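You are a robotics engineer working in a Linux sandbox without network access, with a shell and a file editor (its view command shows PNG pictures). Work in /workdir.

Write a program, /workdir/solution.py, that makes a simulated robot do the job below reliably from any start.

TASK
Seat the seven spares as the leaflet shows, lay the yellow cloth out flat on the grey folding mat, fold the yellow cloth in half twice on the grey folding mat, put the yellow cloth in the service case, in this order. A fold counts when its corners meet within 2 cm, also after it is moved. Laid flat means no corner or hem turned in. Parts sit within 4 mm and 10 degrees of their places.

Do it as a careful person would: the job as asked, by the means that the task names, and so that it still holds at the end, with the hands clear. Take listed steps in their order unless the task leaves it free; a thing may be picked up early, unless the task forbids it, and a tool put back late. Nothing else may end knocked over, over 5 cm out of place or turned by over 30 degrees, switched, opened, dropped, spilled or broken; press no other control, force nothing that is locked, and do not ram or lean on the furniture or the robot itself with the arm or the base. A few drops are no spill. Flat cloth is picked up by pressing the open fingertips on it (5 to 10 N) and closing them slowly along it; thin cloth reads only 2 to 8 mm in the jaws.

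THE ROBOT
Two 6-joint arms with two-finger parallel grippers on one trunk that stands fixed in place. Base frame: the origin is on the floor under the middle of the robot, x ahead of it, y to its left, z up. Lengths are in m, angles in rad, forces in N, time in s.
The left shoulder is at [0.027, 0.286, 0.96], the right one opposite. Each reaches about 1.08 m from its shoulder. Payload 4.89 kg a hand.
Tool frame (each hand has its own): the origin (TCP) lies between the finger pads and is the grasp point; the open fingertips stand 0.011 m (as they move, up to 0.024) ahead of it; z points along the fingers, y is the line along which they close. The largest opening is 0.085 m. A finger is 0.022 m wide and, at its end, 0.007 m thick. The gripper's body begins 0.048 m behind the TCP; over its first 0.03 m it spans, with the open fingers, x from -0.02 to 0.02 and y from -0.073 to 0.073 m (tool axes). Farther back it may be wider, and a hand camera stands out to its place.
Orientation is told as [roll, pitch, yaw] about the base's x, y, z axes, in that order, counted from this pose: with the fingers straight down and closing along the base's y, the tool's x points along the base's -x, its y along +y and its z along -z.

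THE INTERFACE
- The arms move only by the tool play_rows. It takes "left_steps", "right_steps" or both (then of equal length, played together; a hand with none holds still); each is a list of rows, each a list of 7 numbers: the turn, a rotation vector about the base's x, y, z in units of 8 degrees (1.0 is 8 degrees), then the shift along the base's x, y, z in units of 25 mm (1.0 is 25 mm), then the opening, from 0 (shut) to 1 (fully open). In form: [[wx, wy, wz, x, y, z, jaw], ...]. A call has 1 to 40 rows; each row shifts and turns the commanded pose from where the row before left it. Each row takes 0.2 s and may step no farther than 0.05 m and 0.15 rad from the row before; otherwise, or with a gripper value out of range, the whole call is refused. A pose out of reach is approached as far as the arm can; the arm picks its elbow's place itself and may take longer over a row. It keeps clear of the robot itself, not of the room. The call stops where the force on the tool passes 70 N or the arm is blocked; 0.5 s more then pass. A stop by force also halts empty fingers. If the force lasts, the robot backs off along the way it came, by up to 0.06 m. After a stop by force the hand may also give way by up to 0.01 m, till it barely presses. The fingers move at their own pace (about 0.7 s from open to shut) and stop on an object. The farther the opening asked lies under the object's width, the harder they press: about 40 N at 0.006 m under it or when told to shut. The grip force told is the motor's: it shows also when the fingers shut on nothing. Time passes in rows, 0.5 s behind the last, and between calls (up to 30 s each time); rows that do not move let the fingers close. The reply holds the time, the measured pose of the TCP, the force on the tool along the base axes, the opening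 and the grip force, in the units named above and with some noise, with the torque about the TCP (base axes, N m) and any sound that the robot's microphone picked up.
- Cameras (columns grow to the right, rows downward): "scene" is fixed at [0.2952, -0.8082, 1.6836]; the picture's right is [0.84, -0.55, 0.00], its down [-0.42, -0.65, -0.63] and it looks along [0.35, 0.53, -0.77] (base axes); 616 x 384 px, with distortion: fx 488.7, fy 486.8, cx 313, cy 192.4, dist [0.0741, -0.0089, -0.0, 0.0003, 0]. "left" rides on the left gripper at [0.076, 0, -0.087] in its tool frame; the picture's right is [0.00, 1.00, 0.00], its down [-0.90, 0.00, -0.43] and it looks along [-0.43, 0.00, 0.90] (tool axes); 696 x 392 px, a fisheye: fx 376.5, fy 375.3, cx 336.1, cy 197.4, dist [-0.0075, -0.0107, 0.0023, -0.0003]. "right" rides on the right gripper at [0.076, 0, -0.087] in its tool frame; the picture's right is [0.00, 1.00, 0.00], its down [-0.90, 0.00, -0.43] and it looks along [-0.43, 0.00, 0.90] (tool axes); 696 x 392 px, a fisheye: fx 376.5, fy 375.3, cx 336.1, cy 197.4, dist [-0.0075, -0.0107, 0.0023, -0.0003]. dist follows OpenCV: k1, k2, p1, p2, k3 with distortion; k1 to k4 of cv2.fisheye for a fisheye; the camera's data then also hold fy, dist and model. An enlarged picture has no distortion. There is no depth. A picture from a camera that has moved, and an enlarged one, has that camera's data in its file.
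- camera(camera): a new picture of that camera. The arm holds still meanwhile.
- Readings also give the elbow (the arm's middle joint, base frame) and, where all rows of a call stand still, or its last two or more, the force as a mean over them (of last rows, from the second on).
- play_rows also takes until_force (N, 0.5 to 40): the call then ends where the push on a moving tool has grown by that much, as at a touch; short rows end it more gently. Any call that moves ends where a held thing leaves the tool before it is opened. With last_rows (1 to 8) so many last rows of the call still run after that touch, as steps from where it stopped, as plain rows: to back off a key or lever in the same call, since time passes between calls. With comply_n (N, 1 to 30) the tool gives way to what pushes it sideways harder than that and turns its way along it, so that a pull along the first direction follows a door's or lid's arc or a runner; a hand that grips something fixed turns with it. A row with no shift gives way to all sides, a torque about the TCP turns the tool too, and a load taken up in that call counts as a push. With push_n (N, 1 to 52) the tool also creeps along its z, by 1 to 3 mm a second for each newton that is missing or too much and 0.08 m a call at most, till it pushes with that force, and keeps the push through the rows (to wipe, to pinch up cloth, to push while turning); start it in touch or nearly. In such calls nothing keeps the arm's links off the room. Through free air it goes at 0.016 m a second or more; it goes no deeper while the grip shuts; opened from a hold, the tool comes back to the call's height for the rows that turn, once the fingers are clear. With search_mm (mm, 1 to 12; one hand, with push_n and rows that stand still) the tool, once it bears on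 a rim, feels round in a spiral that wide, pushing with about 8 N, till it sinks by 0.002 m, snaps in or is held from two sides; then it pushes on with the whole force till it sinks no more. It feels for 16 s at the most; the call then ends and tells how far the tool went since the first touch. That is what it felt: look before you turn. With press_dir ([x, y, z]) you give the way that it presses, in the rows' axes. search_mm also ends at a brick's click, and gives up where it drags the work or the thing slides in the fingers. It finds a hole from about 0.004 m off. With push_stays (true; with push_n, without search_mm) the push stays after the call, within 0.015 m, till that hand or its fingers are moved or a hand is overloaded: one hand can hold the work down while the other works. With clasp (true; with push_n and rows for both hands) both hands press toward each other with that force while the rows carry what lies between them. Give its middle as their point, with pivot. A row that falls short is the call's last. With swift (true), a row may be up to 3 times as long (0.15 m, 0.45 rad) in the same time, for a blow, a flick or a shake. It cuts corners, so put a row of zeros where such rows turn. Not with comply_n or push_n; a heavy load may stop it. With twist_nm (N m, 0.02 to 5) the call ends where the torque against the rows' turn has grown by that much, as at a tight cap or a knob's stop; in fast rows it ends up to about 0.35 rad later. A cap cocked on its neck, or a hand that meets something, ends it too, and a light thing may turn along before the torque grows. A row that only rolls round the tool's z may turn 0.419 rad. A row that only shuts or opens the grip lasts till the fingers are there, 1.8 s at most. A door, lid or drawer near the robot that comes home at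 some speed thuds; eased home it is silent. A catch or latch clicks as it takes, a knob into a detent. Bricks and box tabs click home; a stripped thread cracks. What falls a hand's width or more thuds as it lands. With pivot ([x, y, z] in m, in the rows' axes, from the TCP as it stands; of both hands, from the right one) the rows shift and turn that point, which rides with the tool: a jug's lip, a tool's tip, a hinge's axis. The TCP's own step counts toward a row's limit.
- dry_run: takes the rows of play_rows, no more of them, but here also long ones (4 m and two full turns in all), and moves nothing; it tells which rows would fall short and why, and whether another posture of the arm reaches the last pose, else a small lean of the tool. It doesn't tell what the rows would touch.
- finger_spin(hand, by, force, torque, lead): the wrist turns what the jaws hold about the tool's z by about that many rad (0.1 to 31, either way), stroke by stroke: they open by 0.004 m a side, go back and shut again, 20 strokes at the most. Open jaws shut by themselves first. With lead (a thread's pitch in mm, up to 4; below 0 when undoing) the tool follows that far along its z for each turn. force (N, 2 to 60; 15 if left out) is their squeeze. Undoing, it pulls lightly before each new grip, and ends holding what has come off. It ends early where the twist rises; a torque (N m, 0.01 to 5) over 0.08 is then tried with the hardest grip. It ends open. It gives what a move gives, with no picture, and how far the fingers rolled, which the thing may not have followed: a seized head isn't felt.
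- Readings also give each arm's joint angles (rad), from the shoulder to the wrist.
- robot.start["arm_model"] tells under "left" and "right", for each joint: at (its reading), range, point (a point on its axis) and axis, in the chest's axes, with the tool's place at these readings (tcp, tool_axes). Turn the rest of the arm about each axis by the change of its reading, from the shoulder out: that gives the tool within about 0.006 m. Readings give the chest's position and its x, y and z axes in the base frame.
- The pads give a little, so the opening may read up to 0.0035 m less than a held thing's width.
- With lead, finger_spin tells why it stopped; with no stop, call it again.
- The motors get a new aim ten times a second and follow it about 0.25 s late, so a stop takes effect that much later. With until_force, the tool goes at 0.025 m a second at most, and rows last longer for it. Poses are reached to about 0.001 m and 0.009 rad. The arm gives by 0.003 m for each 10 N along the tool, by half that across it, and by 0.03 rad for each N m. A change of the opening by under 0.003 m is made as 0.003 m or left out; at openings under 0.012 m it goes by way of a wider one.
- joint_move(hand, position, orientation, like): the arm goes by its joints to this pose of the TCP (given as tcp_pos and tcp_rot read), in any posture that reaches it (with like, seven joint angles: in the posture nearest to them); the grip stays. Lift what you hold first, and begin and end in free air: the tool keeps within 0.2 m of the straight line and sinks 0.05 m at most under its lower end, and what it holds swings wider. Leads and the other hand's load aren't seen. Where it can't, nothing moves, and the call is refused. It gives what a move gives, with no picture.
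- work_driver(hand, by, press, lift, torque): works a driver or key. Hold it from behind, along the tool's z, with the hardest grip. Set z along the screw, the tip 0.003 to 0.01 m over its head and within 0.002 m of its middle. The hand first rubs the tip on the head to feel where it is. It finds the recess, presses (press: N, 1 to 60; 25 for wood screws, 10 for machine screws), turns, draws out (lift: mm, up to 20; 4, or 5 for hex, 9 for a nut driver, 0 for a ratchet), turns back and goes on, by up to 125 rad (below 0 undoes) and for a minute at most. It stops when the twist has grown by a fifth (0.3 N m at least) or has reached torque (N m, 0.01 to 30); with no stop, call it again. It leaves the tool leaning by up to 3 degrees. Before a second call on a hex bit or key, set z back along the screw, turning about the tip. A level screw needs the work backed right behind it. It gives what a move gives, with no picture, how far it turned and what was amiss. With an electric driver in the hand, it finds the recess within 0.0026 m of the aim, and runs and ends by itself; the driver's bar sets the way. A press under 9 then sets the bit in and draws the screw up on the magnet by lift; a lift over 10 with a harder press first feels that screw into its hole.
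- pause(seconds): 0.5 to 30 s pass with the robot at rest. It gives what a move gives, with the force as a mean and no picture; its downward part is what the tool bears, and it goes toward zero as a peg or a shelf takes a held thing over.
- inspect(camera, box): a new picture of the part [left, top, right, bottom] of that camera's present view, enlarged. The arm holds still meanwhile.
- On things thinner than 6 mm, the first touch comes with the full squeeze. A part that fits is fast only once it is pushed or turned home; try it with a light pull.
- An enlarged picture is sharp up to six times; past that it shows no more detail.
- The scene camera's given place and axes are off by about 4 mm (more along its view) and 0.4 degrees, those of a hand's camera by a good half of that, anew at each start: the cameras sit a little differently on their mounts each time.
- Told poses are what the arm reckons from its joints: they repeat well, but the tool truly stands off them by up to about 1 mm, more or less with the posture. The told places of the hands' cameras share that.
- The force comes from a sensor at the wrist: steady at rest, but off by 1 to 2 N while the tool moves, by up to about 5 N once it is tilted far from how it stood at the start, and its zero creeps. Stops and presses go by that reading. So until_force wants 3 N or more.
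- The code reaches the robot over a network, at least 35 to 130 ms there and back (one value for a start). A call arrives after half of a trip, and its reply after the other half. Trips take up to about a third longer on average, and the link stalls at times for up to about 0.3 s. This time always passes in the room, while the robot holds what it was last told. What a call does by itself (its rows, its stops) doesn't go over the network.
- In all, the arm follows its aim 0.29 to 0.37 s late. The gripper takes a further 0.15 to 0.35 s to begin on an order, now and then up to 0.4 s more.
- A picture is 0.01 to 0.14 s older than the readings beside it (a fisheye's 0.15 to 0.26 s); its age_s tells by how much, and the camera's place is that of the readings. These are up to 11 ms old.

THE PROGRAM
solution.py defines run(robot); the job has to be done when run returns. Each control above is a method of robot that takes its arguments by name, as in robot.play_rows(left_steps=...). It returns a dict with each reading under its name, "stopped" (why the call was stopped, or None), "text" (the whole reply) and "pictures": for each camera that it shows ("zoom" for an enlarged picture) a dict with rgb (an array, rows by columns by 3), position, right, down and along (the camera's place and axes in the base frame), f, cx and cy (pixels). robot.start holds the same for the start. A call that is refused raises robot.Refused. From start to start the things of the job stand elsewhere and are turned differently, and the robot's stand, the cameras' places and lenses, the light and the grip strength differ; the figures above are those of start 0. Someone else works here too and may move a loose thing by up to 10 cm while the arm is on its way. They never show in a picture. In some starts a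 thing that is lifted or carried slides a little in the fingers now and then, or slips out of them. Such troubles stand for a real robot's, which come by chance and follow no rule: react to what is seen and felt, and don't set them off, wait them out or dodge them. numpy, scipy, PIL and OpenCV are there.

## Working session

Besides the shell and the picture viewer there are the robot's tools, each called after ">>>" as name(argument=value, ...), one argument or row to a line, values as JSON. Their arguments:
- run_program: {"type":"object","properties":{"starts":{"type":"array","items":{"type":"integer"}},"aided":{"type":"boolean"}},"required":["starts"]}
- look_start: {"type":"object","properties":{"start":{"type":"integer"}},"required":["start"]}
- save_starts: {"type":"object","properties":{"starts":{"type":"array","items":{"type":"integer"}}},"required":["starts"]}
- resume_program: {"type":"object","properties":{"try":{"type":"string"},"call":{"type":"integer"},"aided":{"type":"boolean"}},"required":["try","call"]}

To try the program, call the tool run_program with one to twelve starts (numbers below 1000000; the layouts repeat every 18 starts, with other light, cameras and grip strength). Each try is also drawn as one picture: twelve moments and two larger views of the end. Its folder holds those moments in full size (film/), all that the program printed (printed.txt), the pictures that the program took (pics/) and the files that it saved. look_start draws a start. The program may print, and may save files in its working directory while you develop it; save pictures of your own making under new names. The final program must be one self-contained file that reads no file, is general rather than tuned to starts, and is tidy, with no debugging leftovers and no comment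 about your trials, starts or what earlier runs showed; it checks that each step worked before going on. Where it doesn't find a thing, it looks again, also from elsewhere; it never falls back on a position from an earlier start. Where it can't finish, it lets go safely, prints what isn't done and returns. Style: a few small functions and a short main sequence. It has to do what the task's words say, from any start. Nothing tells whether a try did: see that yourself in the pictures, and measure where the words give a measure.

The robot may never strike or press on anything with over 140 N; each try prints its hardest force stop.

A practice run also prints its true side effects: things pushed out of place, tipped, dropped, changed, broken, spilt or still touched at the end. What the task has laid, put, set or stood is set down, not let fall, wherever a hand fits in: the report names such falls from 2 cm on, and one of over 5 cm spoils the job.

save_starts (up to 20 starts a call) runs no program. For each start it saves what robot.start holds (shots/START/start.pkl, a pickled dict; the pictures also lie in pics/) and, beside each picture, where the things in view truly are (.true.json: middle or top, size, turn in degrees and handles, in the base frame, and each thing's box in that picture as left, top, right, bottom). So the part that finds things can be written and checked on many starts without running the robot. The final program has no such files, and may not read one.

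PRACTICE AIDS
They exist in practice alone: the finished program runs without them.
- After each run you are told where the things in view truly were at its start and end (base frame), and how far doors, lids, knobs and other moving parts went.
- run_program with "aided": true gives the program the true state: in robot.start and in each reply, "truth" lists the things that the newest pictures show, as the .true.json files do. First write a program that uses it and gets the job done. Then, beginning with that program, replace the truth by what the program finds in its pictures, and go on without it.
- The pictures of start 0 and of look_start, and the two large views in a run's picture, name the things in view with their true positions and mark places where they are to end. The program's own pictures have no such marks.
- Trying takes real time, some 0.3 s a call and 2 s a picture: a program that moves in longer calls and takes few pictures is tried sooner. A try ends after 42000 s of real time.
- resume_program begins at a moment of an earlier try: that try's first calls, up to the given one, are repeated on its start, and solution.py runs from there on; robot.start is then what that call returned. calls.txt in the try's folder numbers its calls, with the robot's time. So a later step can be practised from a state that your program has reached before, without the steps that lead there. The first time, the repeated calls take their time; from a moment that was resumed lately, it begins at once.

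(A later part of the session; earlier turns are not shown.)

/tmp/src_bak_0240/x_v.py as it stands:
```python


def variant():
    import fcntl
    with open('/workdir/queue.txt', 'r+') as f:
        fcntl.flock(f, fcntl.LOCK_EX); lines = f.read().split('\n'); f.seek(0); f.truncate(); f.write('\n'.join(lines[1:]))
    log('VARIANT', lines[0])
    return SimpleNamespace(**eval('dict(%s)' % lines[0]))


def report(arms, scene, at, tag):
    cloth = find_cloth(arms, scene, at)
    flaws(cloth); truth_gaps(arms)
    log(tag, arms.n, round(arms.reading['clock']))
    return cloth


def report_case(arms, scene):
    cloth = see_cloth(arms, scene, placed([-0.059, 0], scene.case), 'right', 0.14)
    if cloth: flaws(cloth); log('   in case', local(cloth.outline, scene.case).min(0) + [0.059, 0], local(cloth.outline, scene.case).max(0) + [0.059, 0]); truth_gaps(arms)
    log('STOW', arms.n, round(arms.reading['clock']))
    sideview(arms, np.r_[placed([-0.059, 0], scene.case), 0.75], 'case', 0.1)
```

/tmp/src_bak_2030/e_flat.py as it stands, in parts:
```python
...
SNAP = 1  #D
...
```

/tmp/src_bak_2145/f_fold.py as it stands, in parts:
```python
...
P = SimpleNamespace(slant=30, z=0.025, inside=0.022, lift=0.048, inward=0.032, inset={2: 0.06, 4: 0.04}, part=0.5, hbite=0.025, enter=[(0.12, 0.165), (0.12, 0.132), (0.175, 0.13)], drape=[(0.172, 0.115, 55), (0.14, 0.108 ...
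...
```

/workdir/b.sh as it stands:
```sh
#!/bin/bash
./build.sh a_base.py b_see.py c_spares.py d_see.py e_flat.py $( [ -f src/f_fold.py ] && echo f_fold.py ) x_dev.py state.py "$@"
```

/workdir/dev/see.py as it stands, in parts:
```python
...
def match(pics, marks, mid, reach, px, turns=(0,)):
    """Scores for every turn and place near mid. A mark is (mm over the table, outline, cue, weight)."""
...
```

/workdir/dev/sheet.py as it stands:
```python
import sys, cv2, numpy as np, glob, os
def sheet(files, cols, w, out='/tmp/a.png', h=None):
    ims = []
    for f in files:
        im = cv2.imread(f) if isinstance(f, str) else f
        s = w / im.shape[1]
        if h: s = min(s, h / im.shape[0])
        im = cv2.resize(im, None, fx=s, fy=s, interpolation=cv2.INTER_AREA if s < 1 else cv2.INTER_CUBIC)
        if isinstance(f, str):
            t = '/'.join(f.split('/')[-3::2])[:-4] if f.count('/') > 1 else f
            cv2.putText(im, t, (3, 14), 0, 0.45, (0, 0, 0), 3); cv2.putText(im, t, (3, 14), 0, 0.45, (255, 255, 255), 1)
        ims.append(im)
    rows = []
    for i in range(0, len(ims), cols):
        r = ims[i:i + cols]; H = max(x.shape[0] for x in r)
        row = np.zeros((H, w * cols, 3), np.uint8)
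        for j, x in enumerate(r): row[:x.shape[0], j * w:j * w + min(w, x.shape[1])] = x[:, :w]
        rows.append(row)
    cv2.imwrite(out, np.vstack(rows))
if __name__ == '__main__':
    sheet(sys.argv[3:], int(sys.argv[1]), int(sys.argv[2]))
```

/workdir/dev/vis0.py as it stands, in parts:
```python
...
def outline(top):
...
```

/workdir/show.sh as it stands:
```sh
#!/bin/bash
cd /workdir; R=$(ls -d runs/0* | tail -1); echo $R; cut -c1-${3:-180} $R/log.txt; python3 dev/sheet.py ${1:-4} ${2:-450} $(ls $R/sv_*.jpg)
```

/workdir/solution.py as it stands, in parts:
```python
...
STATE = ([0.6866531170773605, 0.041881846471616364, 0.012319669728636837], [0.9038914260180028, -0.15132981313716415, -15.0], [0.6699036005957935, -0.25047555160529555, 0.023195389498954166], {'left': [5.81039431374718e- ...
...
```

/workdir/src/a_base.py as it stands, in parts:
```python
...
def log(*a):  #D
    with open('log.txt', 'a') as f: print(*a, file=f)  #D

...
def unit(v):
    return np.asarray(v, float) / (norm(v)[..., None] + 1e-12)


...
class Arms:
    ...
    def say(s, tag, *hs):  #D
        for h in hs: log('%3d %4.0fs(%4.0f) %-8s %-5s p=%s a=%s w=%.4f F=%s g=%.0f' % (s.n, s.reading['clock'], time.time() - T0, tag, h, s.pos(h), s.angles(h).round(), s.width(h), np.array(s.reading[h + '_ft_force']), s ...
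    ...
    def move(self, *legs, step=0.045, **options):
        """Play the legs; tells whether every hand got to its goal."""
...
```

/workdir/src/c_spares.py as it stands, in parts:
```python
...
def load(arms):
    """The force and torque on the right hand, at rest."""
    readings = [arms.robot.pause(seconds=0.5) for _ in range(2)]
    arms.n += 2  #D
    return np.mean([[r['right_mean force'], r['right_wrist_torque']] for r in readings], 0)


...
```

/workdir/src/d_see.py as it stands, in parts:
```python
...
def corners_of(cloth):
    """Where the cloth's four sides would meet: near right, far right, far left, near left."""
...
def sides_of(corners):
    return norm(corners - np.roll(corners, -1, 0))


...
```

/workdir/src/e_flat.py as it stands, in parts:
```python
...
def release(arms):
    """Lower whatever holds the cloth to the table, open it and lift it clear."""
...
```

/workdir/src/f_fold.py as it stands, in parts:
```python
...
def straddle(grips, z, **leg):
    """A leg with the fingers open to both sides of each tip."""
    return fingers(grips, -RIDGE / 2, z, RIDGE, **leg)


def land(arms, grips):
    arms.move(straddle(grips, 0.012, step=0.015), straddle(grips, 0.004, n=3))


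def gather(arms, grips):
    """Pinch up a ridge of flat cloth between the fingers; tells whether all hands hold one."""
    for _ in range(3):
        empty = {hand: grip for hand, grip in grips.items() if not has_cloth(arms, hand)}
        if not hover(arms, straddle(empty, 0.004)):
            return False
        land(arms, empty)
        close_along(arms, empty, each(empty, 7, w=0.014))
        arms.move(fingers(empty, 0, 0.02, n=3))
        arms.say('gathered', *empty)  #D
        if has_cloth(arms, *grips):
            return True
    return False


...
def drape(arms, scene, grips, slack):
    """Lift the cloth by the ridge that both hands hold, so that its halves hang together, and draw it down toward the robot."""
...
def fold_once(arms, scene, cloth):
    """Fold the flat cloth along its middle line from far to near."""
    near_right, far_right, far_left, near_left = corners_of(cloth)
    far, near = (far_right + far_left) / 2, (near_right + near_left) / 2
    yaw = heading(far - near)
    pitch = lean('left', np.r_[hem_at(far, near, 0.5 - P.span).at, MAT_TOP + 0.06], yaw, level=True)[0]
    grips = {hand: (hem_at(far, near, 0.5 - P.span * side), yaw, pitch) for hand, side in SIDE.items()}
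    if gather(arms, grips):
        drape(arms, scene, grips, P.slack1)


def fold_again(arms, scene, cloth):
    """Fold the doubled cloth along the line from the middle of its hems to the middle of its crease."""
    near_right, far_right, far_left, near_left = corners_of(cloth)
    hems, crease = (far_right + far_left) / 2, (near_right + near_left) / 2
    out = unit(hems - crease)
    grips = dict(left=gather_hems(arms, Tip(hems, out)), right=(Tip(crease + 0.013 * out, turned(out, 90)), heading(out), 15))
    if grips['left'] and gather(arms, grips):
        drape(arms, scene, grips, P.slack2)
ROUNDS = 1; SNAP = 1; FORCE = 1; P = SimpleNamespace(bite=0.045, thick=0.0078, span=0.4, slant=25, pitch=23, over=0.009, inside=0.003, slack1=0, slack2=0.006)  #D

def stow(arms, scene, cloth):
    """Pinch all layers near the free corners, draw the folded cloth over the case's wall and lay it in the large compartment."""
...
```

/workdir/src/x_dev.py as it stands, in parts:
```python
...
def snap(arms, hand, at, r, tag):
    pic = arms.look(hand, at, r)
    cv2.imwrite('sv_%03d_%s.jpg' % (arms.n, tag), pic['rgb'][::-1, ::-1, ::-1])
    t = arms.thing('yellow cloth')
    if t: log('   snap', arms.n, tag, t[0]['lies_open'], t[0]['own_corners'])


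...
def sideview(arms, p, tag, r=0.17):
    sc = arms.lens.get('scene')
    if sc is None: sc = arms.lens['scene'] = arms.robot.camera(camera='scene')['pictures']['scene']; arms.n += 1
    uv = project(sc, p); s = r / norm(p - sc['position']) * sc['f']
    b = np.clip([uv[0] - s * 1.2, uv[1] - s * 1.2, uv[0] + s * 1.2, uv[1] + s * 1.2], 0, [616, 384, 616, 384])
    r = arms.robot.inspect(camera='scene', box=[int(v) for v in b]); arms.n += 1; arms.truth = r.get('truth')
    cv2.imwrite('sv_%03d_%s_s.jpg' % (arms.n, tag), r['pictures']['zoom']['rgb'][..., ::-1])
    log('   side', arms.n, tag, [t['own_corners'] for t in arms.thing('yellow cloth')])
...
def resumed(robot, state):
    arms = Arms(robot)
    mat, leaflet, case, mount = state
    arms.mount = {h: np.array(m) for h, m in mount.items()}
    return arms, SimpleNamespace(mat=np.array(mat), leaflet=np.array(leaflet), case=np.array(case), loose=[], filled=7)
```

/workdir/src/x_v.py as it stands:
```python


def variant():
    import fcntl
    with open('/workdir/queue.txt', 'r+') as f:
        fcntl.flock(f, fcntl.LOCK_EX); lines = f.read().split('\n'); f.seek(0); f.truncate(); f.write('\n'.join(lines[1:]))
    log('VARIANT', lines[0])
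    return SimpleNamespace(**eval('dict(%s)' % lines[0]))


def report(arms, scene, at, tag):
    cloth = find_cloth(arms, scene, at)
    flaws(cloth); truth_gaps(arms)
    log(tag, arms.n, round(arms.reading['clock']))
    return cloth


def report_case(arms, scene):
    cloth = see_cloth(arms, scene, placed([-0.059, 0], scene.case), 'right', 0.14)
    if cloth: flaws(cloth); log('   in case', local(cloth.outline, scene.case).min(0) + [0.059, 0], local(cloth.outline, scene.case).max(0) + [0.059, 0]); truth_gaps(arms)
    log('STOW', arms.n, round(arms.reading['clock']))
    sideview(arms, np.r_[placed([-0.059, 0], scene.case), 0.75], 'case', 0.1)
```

View /tmp/a.png

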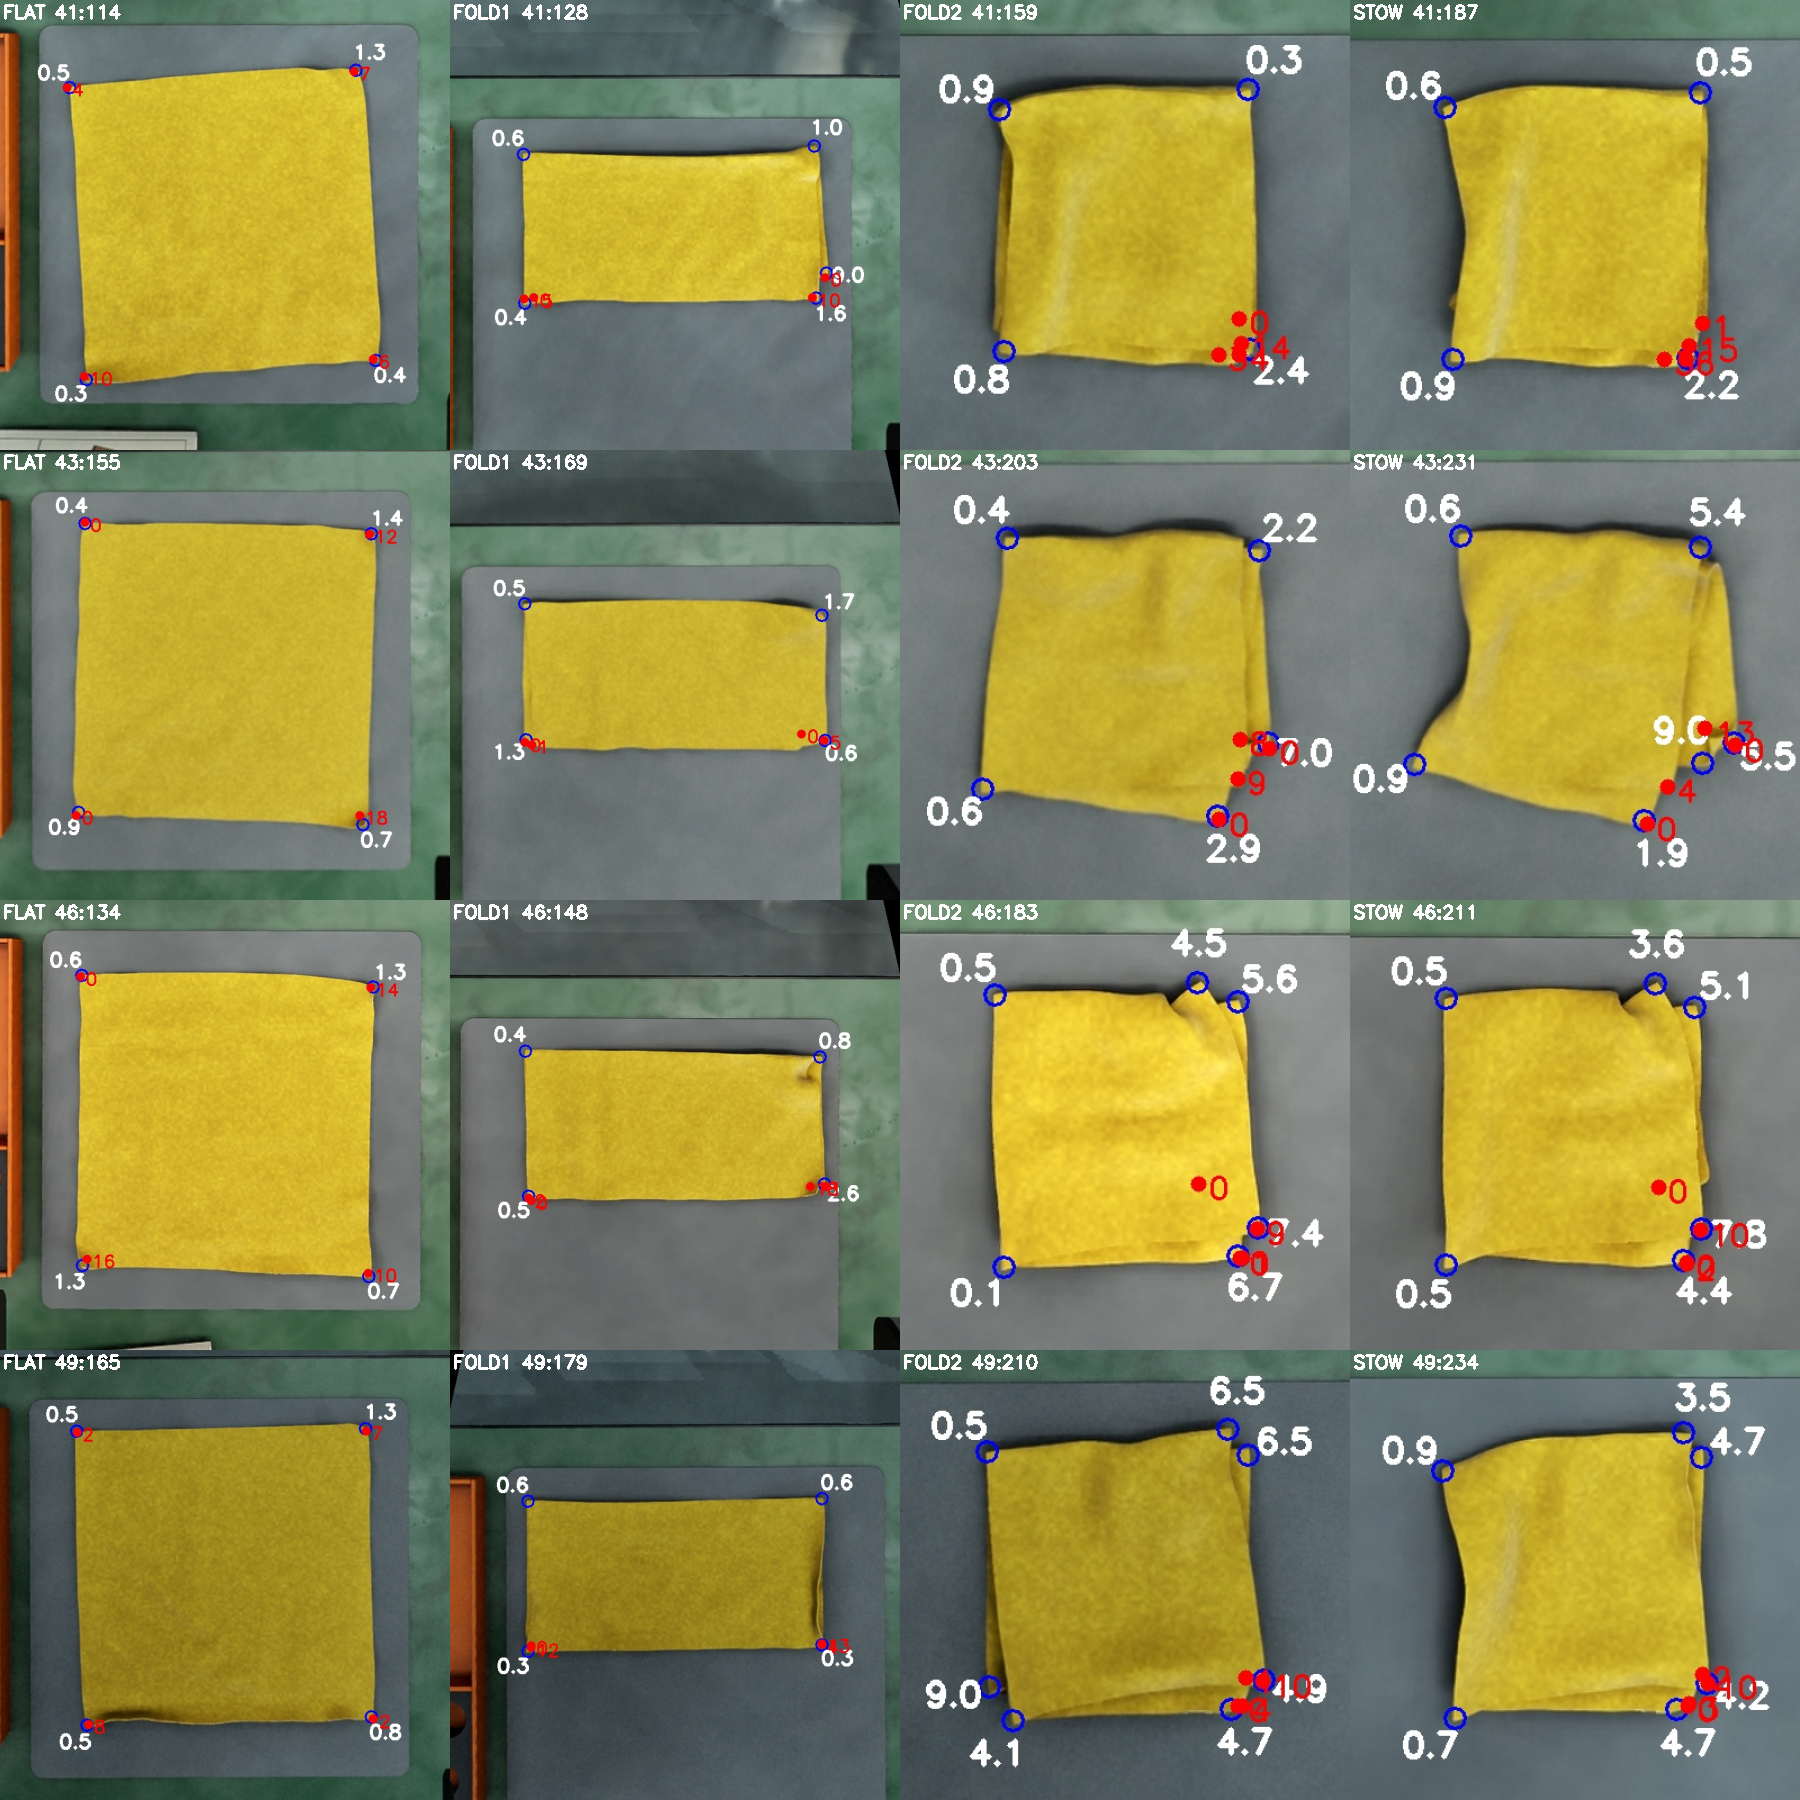

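```bash
cd /workdir; for s in 37 38 39 40 41 43 46 49; do echo "== $s"; grep -E "pinch |laid|gathered| up |draped|FLAT|FOLD|iron |hem \[|pair|hems " runs/081_start$s/log.txt | awk '/STOW/{exit} {print}' | sed -E 's/\( *[0-9]+\)//; s/ F=.*//; s/p=\[[^]]*\]//' | awk '/FOLD2/{print; exit} {print}' | grep -v "pair\|hem \[\|laid" | sed -E 's/a=\[[^]]*\]//; s/ +/ /g; s/Tip.*//' | tr '\n' ';' | sed -E 's/w=0.00//g; s/ [0-9]+s//g; s/left/L/g; s/right/R/g'; echo; done
```

```text
== 37
 58 pinch L 27; 81 pinch L 24;104 pinch L 24;124 pinch L 20;136 pinch R 24;156 pinch L 32;156 pinch R 24;176 pinch L 24;176 pinch R 15; iron L ;FLAT 194 369;198 gathered L 20;198 gathered R 20;199 up L 20;199 up R 20;203 draped L 20;203 draped R 20;FOLD1 1 208 415;224 hems L 24;230 gathered R 27;231 up L 24;231 up R 27;234 draped L 20;234 draped R 27;FOLD2 2 239 485;
== 38
 58 pinch L 24; 70 pinch R 28; 90 pinch L 24; 90 pinch R 24; iron R ; iron L ;FLAT 112 213;116 gathered L 24;116 gathered R 20;117 up L 24;117 up R 20;121 draped L 20;121 draped R 20;FOLD1 1 126 256;142 hems L 00;160 hems L 20;166 gathered R 48;167 up L 20;167 up R 20;170 draped L 20;170 draped R 20;FOLD2 None 175 361;
== 39
 58 pinch L 29; 78 pinch L 22; 90 pinch R 29;110 pinch L 29;110 pinch R 29;130 pinch L 22;130 pinch R 32;150 pinch L 22;150 pinch R 25; iron R ; iron R ;FLAT 172 334;176 gathered L 22;176 gathered R 22;177 up L 22;177 up R 22;181 draped L 25;181 draped R 22;FOLD1 1 186 377;202 hems L 25;208 gathered R 29;209 up L 25;209 up R 29;212 draped L 25;212 draped R 29;FOLD2 2 217 442;
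== 40
 58 pinch L 28; 70 pinch R 28; 90 pinch L 20; 90 pinch R 25; iron R ;FLAT 110 212;114 gathered L 20;114 gathered R 20;115 up L 20;115 up R 20;119 draped L 20;119 draped R 25;FOLD1 1 124 256;140 hems L 31;146 gathered R 36;147 up L 31;147 up R 36;150 draped L 31;150 draped R 31;FOLD2 2 155 329;
== 41
 58 pinch L 28; 70 pinch R 28; 90 pinch L 20; 90 pinch R 24; iron R ; iron L ;FLAT 114 206;118 gathered L 24;118 gathered R 24;119 up L 24;119 up R 24;123 draped L 24;123 draped R 24;FOLD1 1 128 250;144 hems L 96;150 gathered R 24;151 up L 96;151 up R 24;154 draped L 84;154 draped R 24;FOLD2 2 159 317;
== 43
 58 pinch L 20; 70 pinch R 20;106 pinch L 31;106 pinch R 27;126 pinch L 23;126 pinch R 04;133 pinch R 16; iron L ; iron L ;FLAT 155 294;159 gathered L 20;159 gathered R 20;160 up L 20;160 up R 20;164 draped L 20;164 draped R 20;FOLD1 1 169 334;185 hems L 23;191 gathered R 23;192 up L 23;192 up R 23;195 draped L 23;195 draped R 20;FOLD2 None 203 415;
== 46
 58 pinch L 23; 70 pinch R 23; 90 pinch L 23; 90 pinch R 26;110 pinch L 20;110 pinch R 23; iron R ; iron L ;FLAT 134 257;138 gathered L 20;138 gathered R 23;139 up L 20;139 up R 23;143 draped L 20;143 draped R 23;FOLD1 1 148 300;164 hems L 26;171 gathered R 33;172 up L 26;172 up R 33;175 draped L 23;175 draped R 33;FOLD2 2 183 370;
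== 49
 58 pinch L 24; 81 pinch L 19; 81 pinch R 24; iron R ; iron L ;114 pinch L 24;114 pinch R 24; iron R ; iron R ; iron L ;149 pinch L 24;149 pinch R 24; iron L ;FLAT 165 334;169 gathered L 19;169 gathered R 19;170 up L 19;170 up R 19;174 draped L 19;174 draped R 19;FOLD1 1 179 378;195 hems L 24;201 gathered R 32;202 up L 24;202 up R 32;205 draped L 24;205 draped R 27;FOLD2 2 210 453;
```

```bash
cd /workdir; python3 dev/sheet.py 4 450 $(for s in 37 38 39 40 41 43 46 49; do ls runs/081_start$s/sv_*_hang_s.jpg | head -2; done)
```

```text
(no output)
```

View /tmp/a.png

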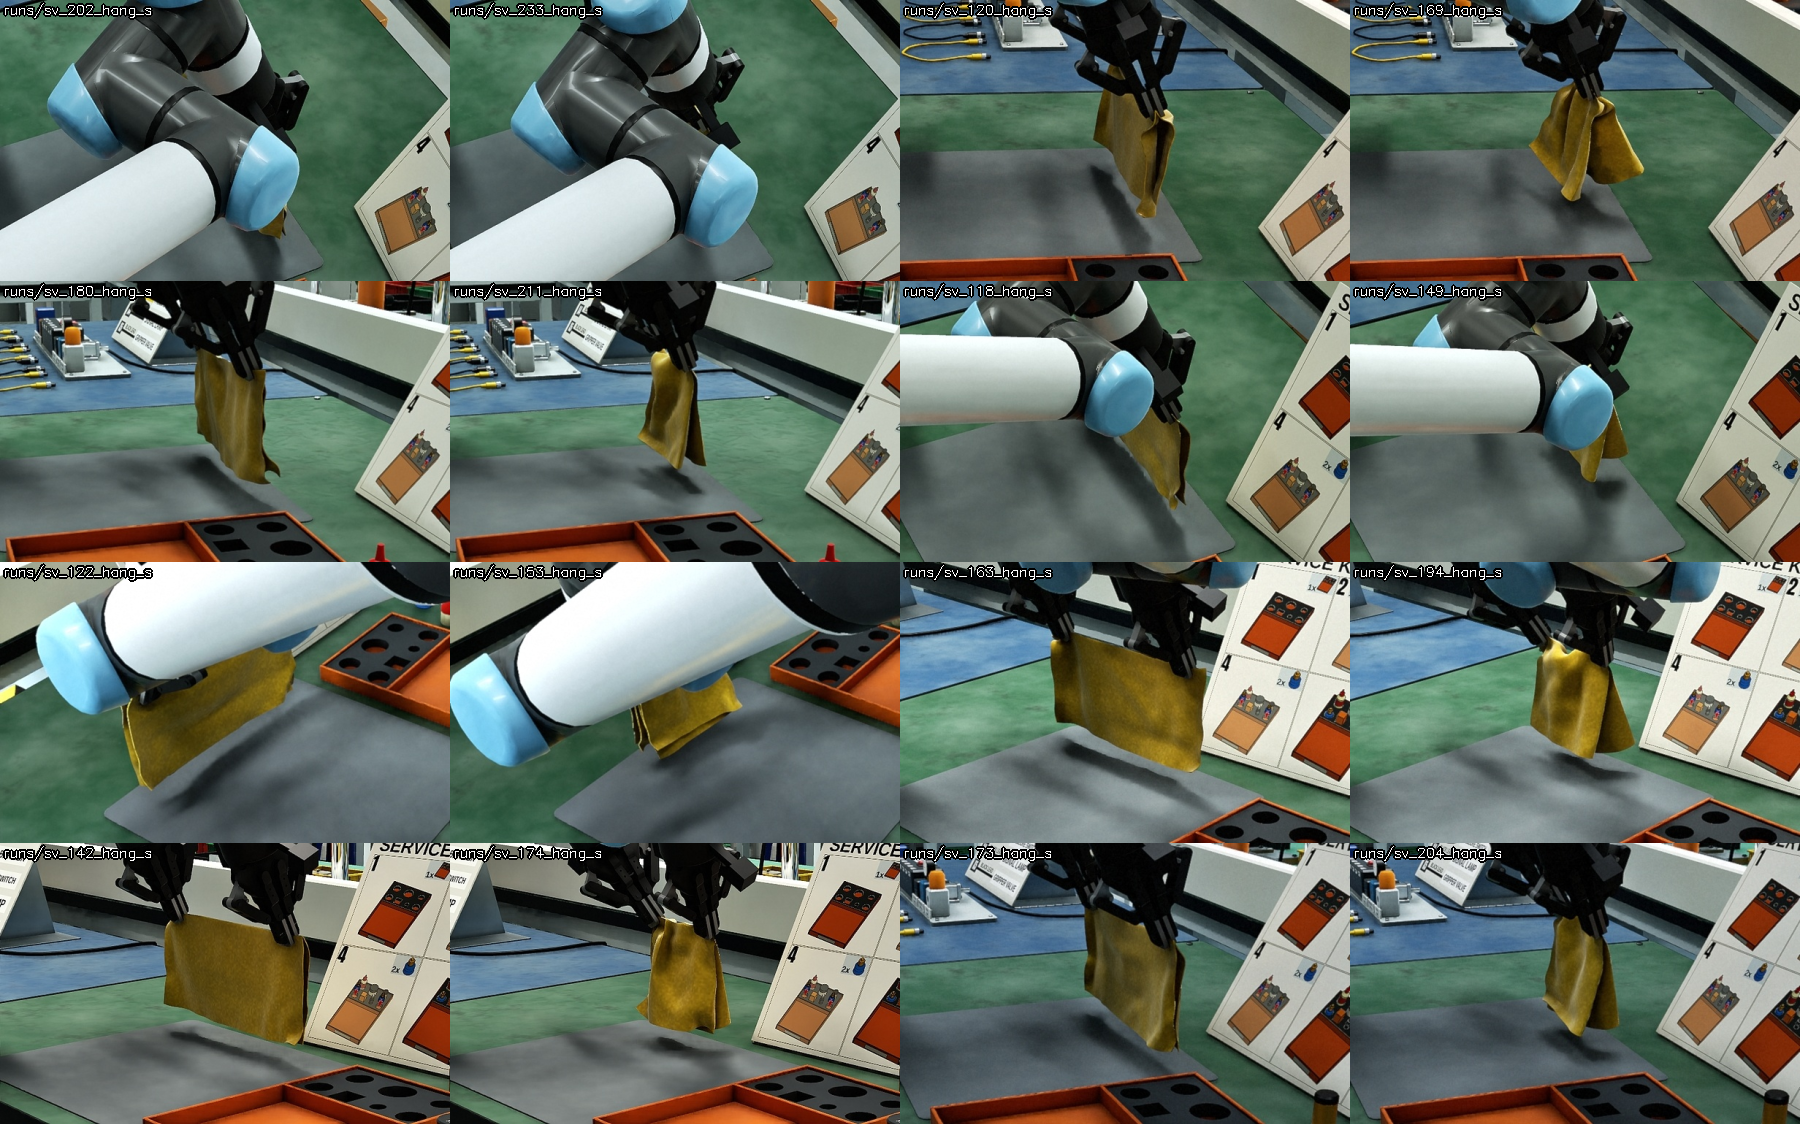

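```bash
cd /workdir; cat > dev/hang.py <<'E'
import sys, glob, re, numpy as np
np.set_printoptions(precision=0, suppress=True, linewidth=200)
for r in sorted(glob.glob('runs/%s_start*'%sys.argv[1]), key=lambda r:int(r.split('start')[1])):
    print(r)
    for l in open(r+'/log.txt'):
        m=re.match(r'\s*side (\d+) (\w+) (.*)',l)
        if m and m[2] in('hang','f0','f1'):
            C=eval(m[3])
            if not C: print('  ',m[1],m[2],'unseen'); continue
            C=np.array(C[0]); print('  ',m[1],m[2],((C-[*C.mean(0)[:2],0.743])*1000).round().astype(int).tolist())
E
python3 dev/hang.py 081
```

```text
runs/081_start36
runs/081_start37
   202 hang [[4, -134, 30], [12, -131, 31], [-1, 141, 39], [-14, 125, 38]]
   209 f0 [[6, -138, 0], [7, -130, 7], [-4, 142, 9], [-8, 128, 7]]
   233 hang [[12, 5, 30], [10, 2, 40], [-15, -2, 34], [-8, -6, 34]]
   240 f1 [[7, 4, 16], [-3, 1, 18], [-9, 3, 0], [3, -7, 7]]
runs/081_start38
   120 hang [[1, -142, 59], [21, 121, 36], [-18, 140, 32], [-3, -119, 34]]
   127 f0 [[-13, -144, 5], [4, 125, 11], [5, 143, 0], [6, -124, 8]]
   169 hang [[33, -15, 27], [-61, 7, 55], [12, 11, 24], [16, -3, 31]]
   176 f1 [[7, -13, 15], [-13, 11, 0], [7, 10, 4], [0, -8, 13]]
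runs/081_start39
   180 hang [[4, 137, 34], [9, -134, 37], [-1, -134, 32], [-11, 131, 29]]
   187 f0 [[2, 136, 11], [0, -134, 12], [-2, -137, 9], [2, 135, 4]]
   211 hang [[-37, 3, 40], [27, -1, 46], [20, -3, 35], [-10, 1, 30]]
   218 f1 [[-7, 3, 0], [-5, -1, 21], [6, 1, 10], [6, -2, 0]]
runs/081_start40
   118 hang [[-16, 132, 31], [20, 134, 33], [6, -132, 33], [-11, -134, 32]]
   125 f0 [[2, 134, 0], [1, 134, 13], [1, -132, 14], [-2, -136, 7]]
   149 hang [[2, 2, 28], [-23, -2, 43], [17, 3, 39], [3, -3, 28]]
   156 f1 [[5, -2, 2], [-7, 1, 0], [-4, 2, 12], [6, -2, 10]]
runs/081_start41
   122 hang [[-17, 140, 50], [19, 128, 32], [3, -139, 31], [-5, -128, 31]]
   129 f0 [[-14, 141, 0], [5, 129, 10], [6, -140, 15], [5, -131, 0]]
   153 hang [[-13, -4, 25], [-23, 5, 49], [25, -2, 35], [12, 0, 28]]
   160 f1 [[6, -9, 3], [-13, 3, 0], [0, 4, 14], [6, 3, 4]]
runs/081_start43
   163 hang [[22, 143, 40], [2, -126, 34], [-12, -135, 36], [-11, 117, 33]]
   170 f0 [[0, 144, 5], [4, -130, 1], [2, -136, 0], [-6, 122, 0]]
   194 hang [[-19, 15, 40], [13, 2, 39], [-1, -12, 16], [6, -5, 55]]
   204 f1 [[-12, 15, 0], [4, -2, 9], [26, -12, 0], [-17, -1, 8]]
runs/081_start44
runs/081_start46
   142 hang [[-5, -131, 29], [35, 118, 44], [-14, 143, 34], [-17, -129, 29]]
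   149 f0 [[5, -136, 2], [-6, 128, 18], [-6, 142, 1], [7, -134, 0]]
   174 hang [[18, 10, 47], [-33, -9, 46], [8, -1, 27], [9, -1, 30]]
   184 f1 [[-2, 12, 9], [-26, -19, 0], [14, 3, 0], [14, 4, 1]]
runs/081_start49
   173 hang [[-11, 135, 31], [14, 136, 35], [3, -137, 30], [-5, -134, 31]]
   180 f0 [[-1, 136, 4], [-2, 136, 13], [2, -136, 12], [0, -136, 0]]
   204 hang [[-12, -4, 28], [-18, -3, 40], [25, 9, 46], [4, -3, 28]]
   211 f1 [[7, -5, 0], [-8, -1, 1], [-6, 8, 10], [7, -3, 4]]
runs/081_start50
runs/081_start53
```

```bash
cd /workdir; cat > dev/state.py <<'E'
import pickle, sys, glob, numpy as np
S={}
for run in sys.argv[1:]:
  for r in glob.glob('runs/%s_start*/scene.pkl'%run):
    m = pickle.load(open(r, 'rb')); f=lambda a: np.round(a,5).tolist()
    S[int(r.split('start')[1].split('/')[0])]=(f(m[0]), f(m[1]), f(m[2]), {h: f(v) for h, v in m[3].items()})
open('src/state.py', 'w').write('\nSTATE = %r\n' % (S,))
E
python3 dev/state.py 072 081
python3 - <<'E'
import re
p='/workdir/src/f_fold.py'; s=open(p).read()
s=s.replace('''def land(arms, grips):
    arms.move(straddle(grips, 0.012, step=0.015), straddle(grips, 0.004, n=3))
''','''def land(arms, grips, sweep=0):
    """Set the fingertips down on the grips; they come in from inside, along the hands' x, to sweep a curled hem outward."""
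    def at(back, z, **leg):
        middle = np.mean([tip.at for tip, *_ in grips.values()], 0)
        return straddle({hand: (tip._replace(at=tip.at + back * unit(middle - tip.at)), *rest) for hand, (tip, *rest) in grips.items()}, z, **leg)

    arms.move(at(sweep, 0.022, step=0.015), at(sweep, 0.012, n=2), at(0.2 * sweep, 0.005, n=4), at(0, 0.004, n=1))
''')
s=s.replace("def gather(arms, grips):","def gather(arms, grips, sweep=0):").replace("        land(arms, empty)\n","        land(arms, empty, sweep)\n        if SNAP > 1: [snap(arms, h, np.r_[g[0].at, 0.75], 0.06, 'land') for h, g in empty.items()]  #D\n")
s=s.replace("        arms.say('gathered', *empty)  #D\n","        arms.say('gathered', *empty)  #D\n        if SNAP > 1: [snap(arms, h, np.r_[g[0].at, 0.76], 0.06, 'got') for h, g in empty.items()]  #D\n")
s=s.replace("    if gather(arms, grips):\n        drape(arms, scene, grips, P.slack1)","    if gather(arms, grips, P.sweep):\n        drape(arms, scene, grips, P.slack1)")
s=s.replace("span=0.4, ","span=0.4, sweep=0, ")
open(p,'w').write(s)
E
cat > src/m_t1.py <<'E'


def run(robot):
    global SNAP
    vars(P).update(vars(variant())); SNAP = getattr(P, 'snap', 1)
    arms, scene = resumed(robot, STATE[P.s])
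    cloth = report(arms, scene, scene.mat[:2] - [0.03, 0], 'START')
    if cloth.area > 0.8:
        fold_once(arms, scene, cloth); release(arms)
        cloth = report(arms, scene, scene.mat[:2] - [0.07, 0], 'FOLD1')
        log(sides_of(corners_of(cloth)))
    if getattr(P, 'upto', 1) > 1:
        if cloth.area > 0.4:
            fold_again(arms, scene, cloth); release(arms)
            cloth = report(arms, scene, scene.mat[:2] - [0.07, 0.05], 'FOLD2')
            sideview(arms, np.r_[cloth.outline.mean(0), 0.75], 'e', 0.1)
        if P.upto > 2:
            stow(arms, scene, cloth); release(arms); report_case(arms, scene)
E
./b.sh x_v.py m_t1.py; echo "s=46, span=0.46, sweep=0.015, snap=2" > queue.txt
```

```text
1540 solution.py
```

>>> resume_program(
  try="081_start46",
  call=134,
  aided=true,
)

```text
start 46: the program ran to its end; ended at 307 s after 27 calls; force stops 0; side effects: none; picture: runs/082_start46/film.png
truly, at the start (base frame, m): oil bottle middle [0.764, -0.508, 0.782], turned 168.0 degrees; grease pot middle [0.708, -0.406, 0.762], turned 177.0 degrees; filter cartridge middle [0.862, -0.275, 0.764], turned -8.0 degrees; spare relay middle [0.506, -0.426, 0.762], turned 57.0 degrees; shock absorber middle [0.662, -0.48, 0.77], turned -15.0 degrees; suction cup middle [0.529, -0.496, 0.761], turned -21.0 degrees; suction cup middle [0.713, -0.599, 0.761], turned -133.0 degrees; yellow cloth middle [0.73, 0.33, 0.758], its own corners [[0.724, 0.414, 0.741], [0.71, 0.339, 0.742], [0.743, 0.205, 0.743], [0.643, 0.31, 0.741]], 29% lying open; grey folding mat top [0.688, 0.043, 0.742], turned -90.0 degrees; case top [0.611, -0.25, 0.744], turned -90.0 degrees; service case middle [0.67, -0.25, 0.752], turned -90.0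 degrees
truly, at the end (base frame, m): oil bottle middle [0.764, -0.508, 0.782], turned 168.0 degrees; grease pot middle [0.708, -0.406, 0.762], turned 177.0 degrees; filter cartridge middle [0.862, -0.275, 0.764], turned -8.0 degrees; spare relay middle [0.506, -0.426, 0.762], turned 57.0 degrees; shock absorber middle [0.662, -0.48, 0.77], turned -15.0 degrees; suction cup middle [0.529, -0.496, 0.761], turned -21.0 degrees; suction cup middle [0.713, -0.599, 0.761], turned -133.0 degrees; yellow cloth middle [0.613, 0.064, 0.744], its own corners [[0.677, -0.07, 0.748], [0.669, 0.194, 0.761], [0.678, 0.202, 0.744], [0.679, -0.072, 0.743]], 51% lying open; grey folding mat top [0.688, 0.043, 0.742], turned -90.0 degrees; case top [0.611, -0.25, 0.744], turned -90.0 degrees; service case middle [0.67, -0.25, 0.752], turned -90.0 degrees
```

```bash
cd /workdir; ./show.sh 4 450 | grep -v "   cloth"
```

```text
runs/082_start46
VARIANT s=46, span=0.46, sweep=0.015, snap=2
   flaws [([0.552, 0.175], 134, 19)] sides [0.274  0.2715 0.281  0.272 ] diag [0.391 0.386]
   GAPS [265, 267, 263, 272, 386, 367] 2d [264, 267, 263, 271, 386, 367] z [ 0. 16. 10. 14.] 0.98
START 5 259
   snap 9 land 0.98 [[0.552, -0.098, 0.743], [0.816, -0.092, 0.759], [0.829, 0.171, 0.753], [0.562, 0.173, 0.757]]
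   snap 11 land 0.98 [[0.552, -0.098, 0.743], [0.816, -0.092, 0.759], [0.829, 0.171, 0.753], [0.562, 0.173, 0.757]]
 13  278s( 725) gathered left  p=[0.815  0.0348 0.7833] a=[-1.  0.  0.] w=0.0023 F=[-0.6  0.6  0.1] g=20
 13  278s( 725) gathered right p=[0.5602 0.0389 0.7834] a=[-1. -0.  0.] w=0.0023 F=[ 0.5  0.2 -0.2] g=21
   snap 15 got 0.89 [[0.55, -0.083, 0.743], [0.815, -0.079, 0.759], [0.83, 0.156, 0.743], [0.559, 0.158, 0.757]]
   snap 17 got 0.89 [[0.55, -0.083, 0.743], [0.815, -0.079, 0.759], [0.83, 0.156, 0.743], [0.559, 0.158, 0.757]]
 18  283s( 752) up       left  p=[0.8155 0.034  0.9162] a=[-1. -0. -0.] w=0.0023 F=[-0.3  0.5  0.1] g=21
 18  283s( 752) up       right p=[0.5595 0.0381 0.9167] a=[-1.  0. -0.] w=0.0023 F=[ 0.1 -0.2  0. ] g=21
   side 21 hang [[[0.819, -0.07, 0.773], [0.845, 0.187, 0.785], [0.8, 0.2, 0.772], [0.806, -0.07, 0.772]]]
 22  292s( 809) draped   left  p=[0.5384 0.1904 0.7772] a=[ 90.  -0. -45.] w=0.0023 F=[ 1.8  0.1 -1.4] g=21
 22  292s( 809) draped   right p=[ 0.538  -0.0658  0.7779] a=[ 90.   0. -45.] w=0.0023 F=[0.7 1.6 0.5] g=20
   flaws [] sides [0.1378 0.2753 0.1387 0.2802] diag [0.312 0.308]
   GAPS [264, 274, 21, 6, 272, 267] 2d [264, 274, 12, 3, 272, 266] z [ 5. 18.  1.  0.] 0.51
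FOLD1 27 307
[0.1378 0.2753 0.1387 0.2802]
```

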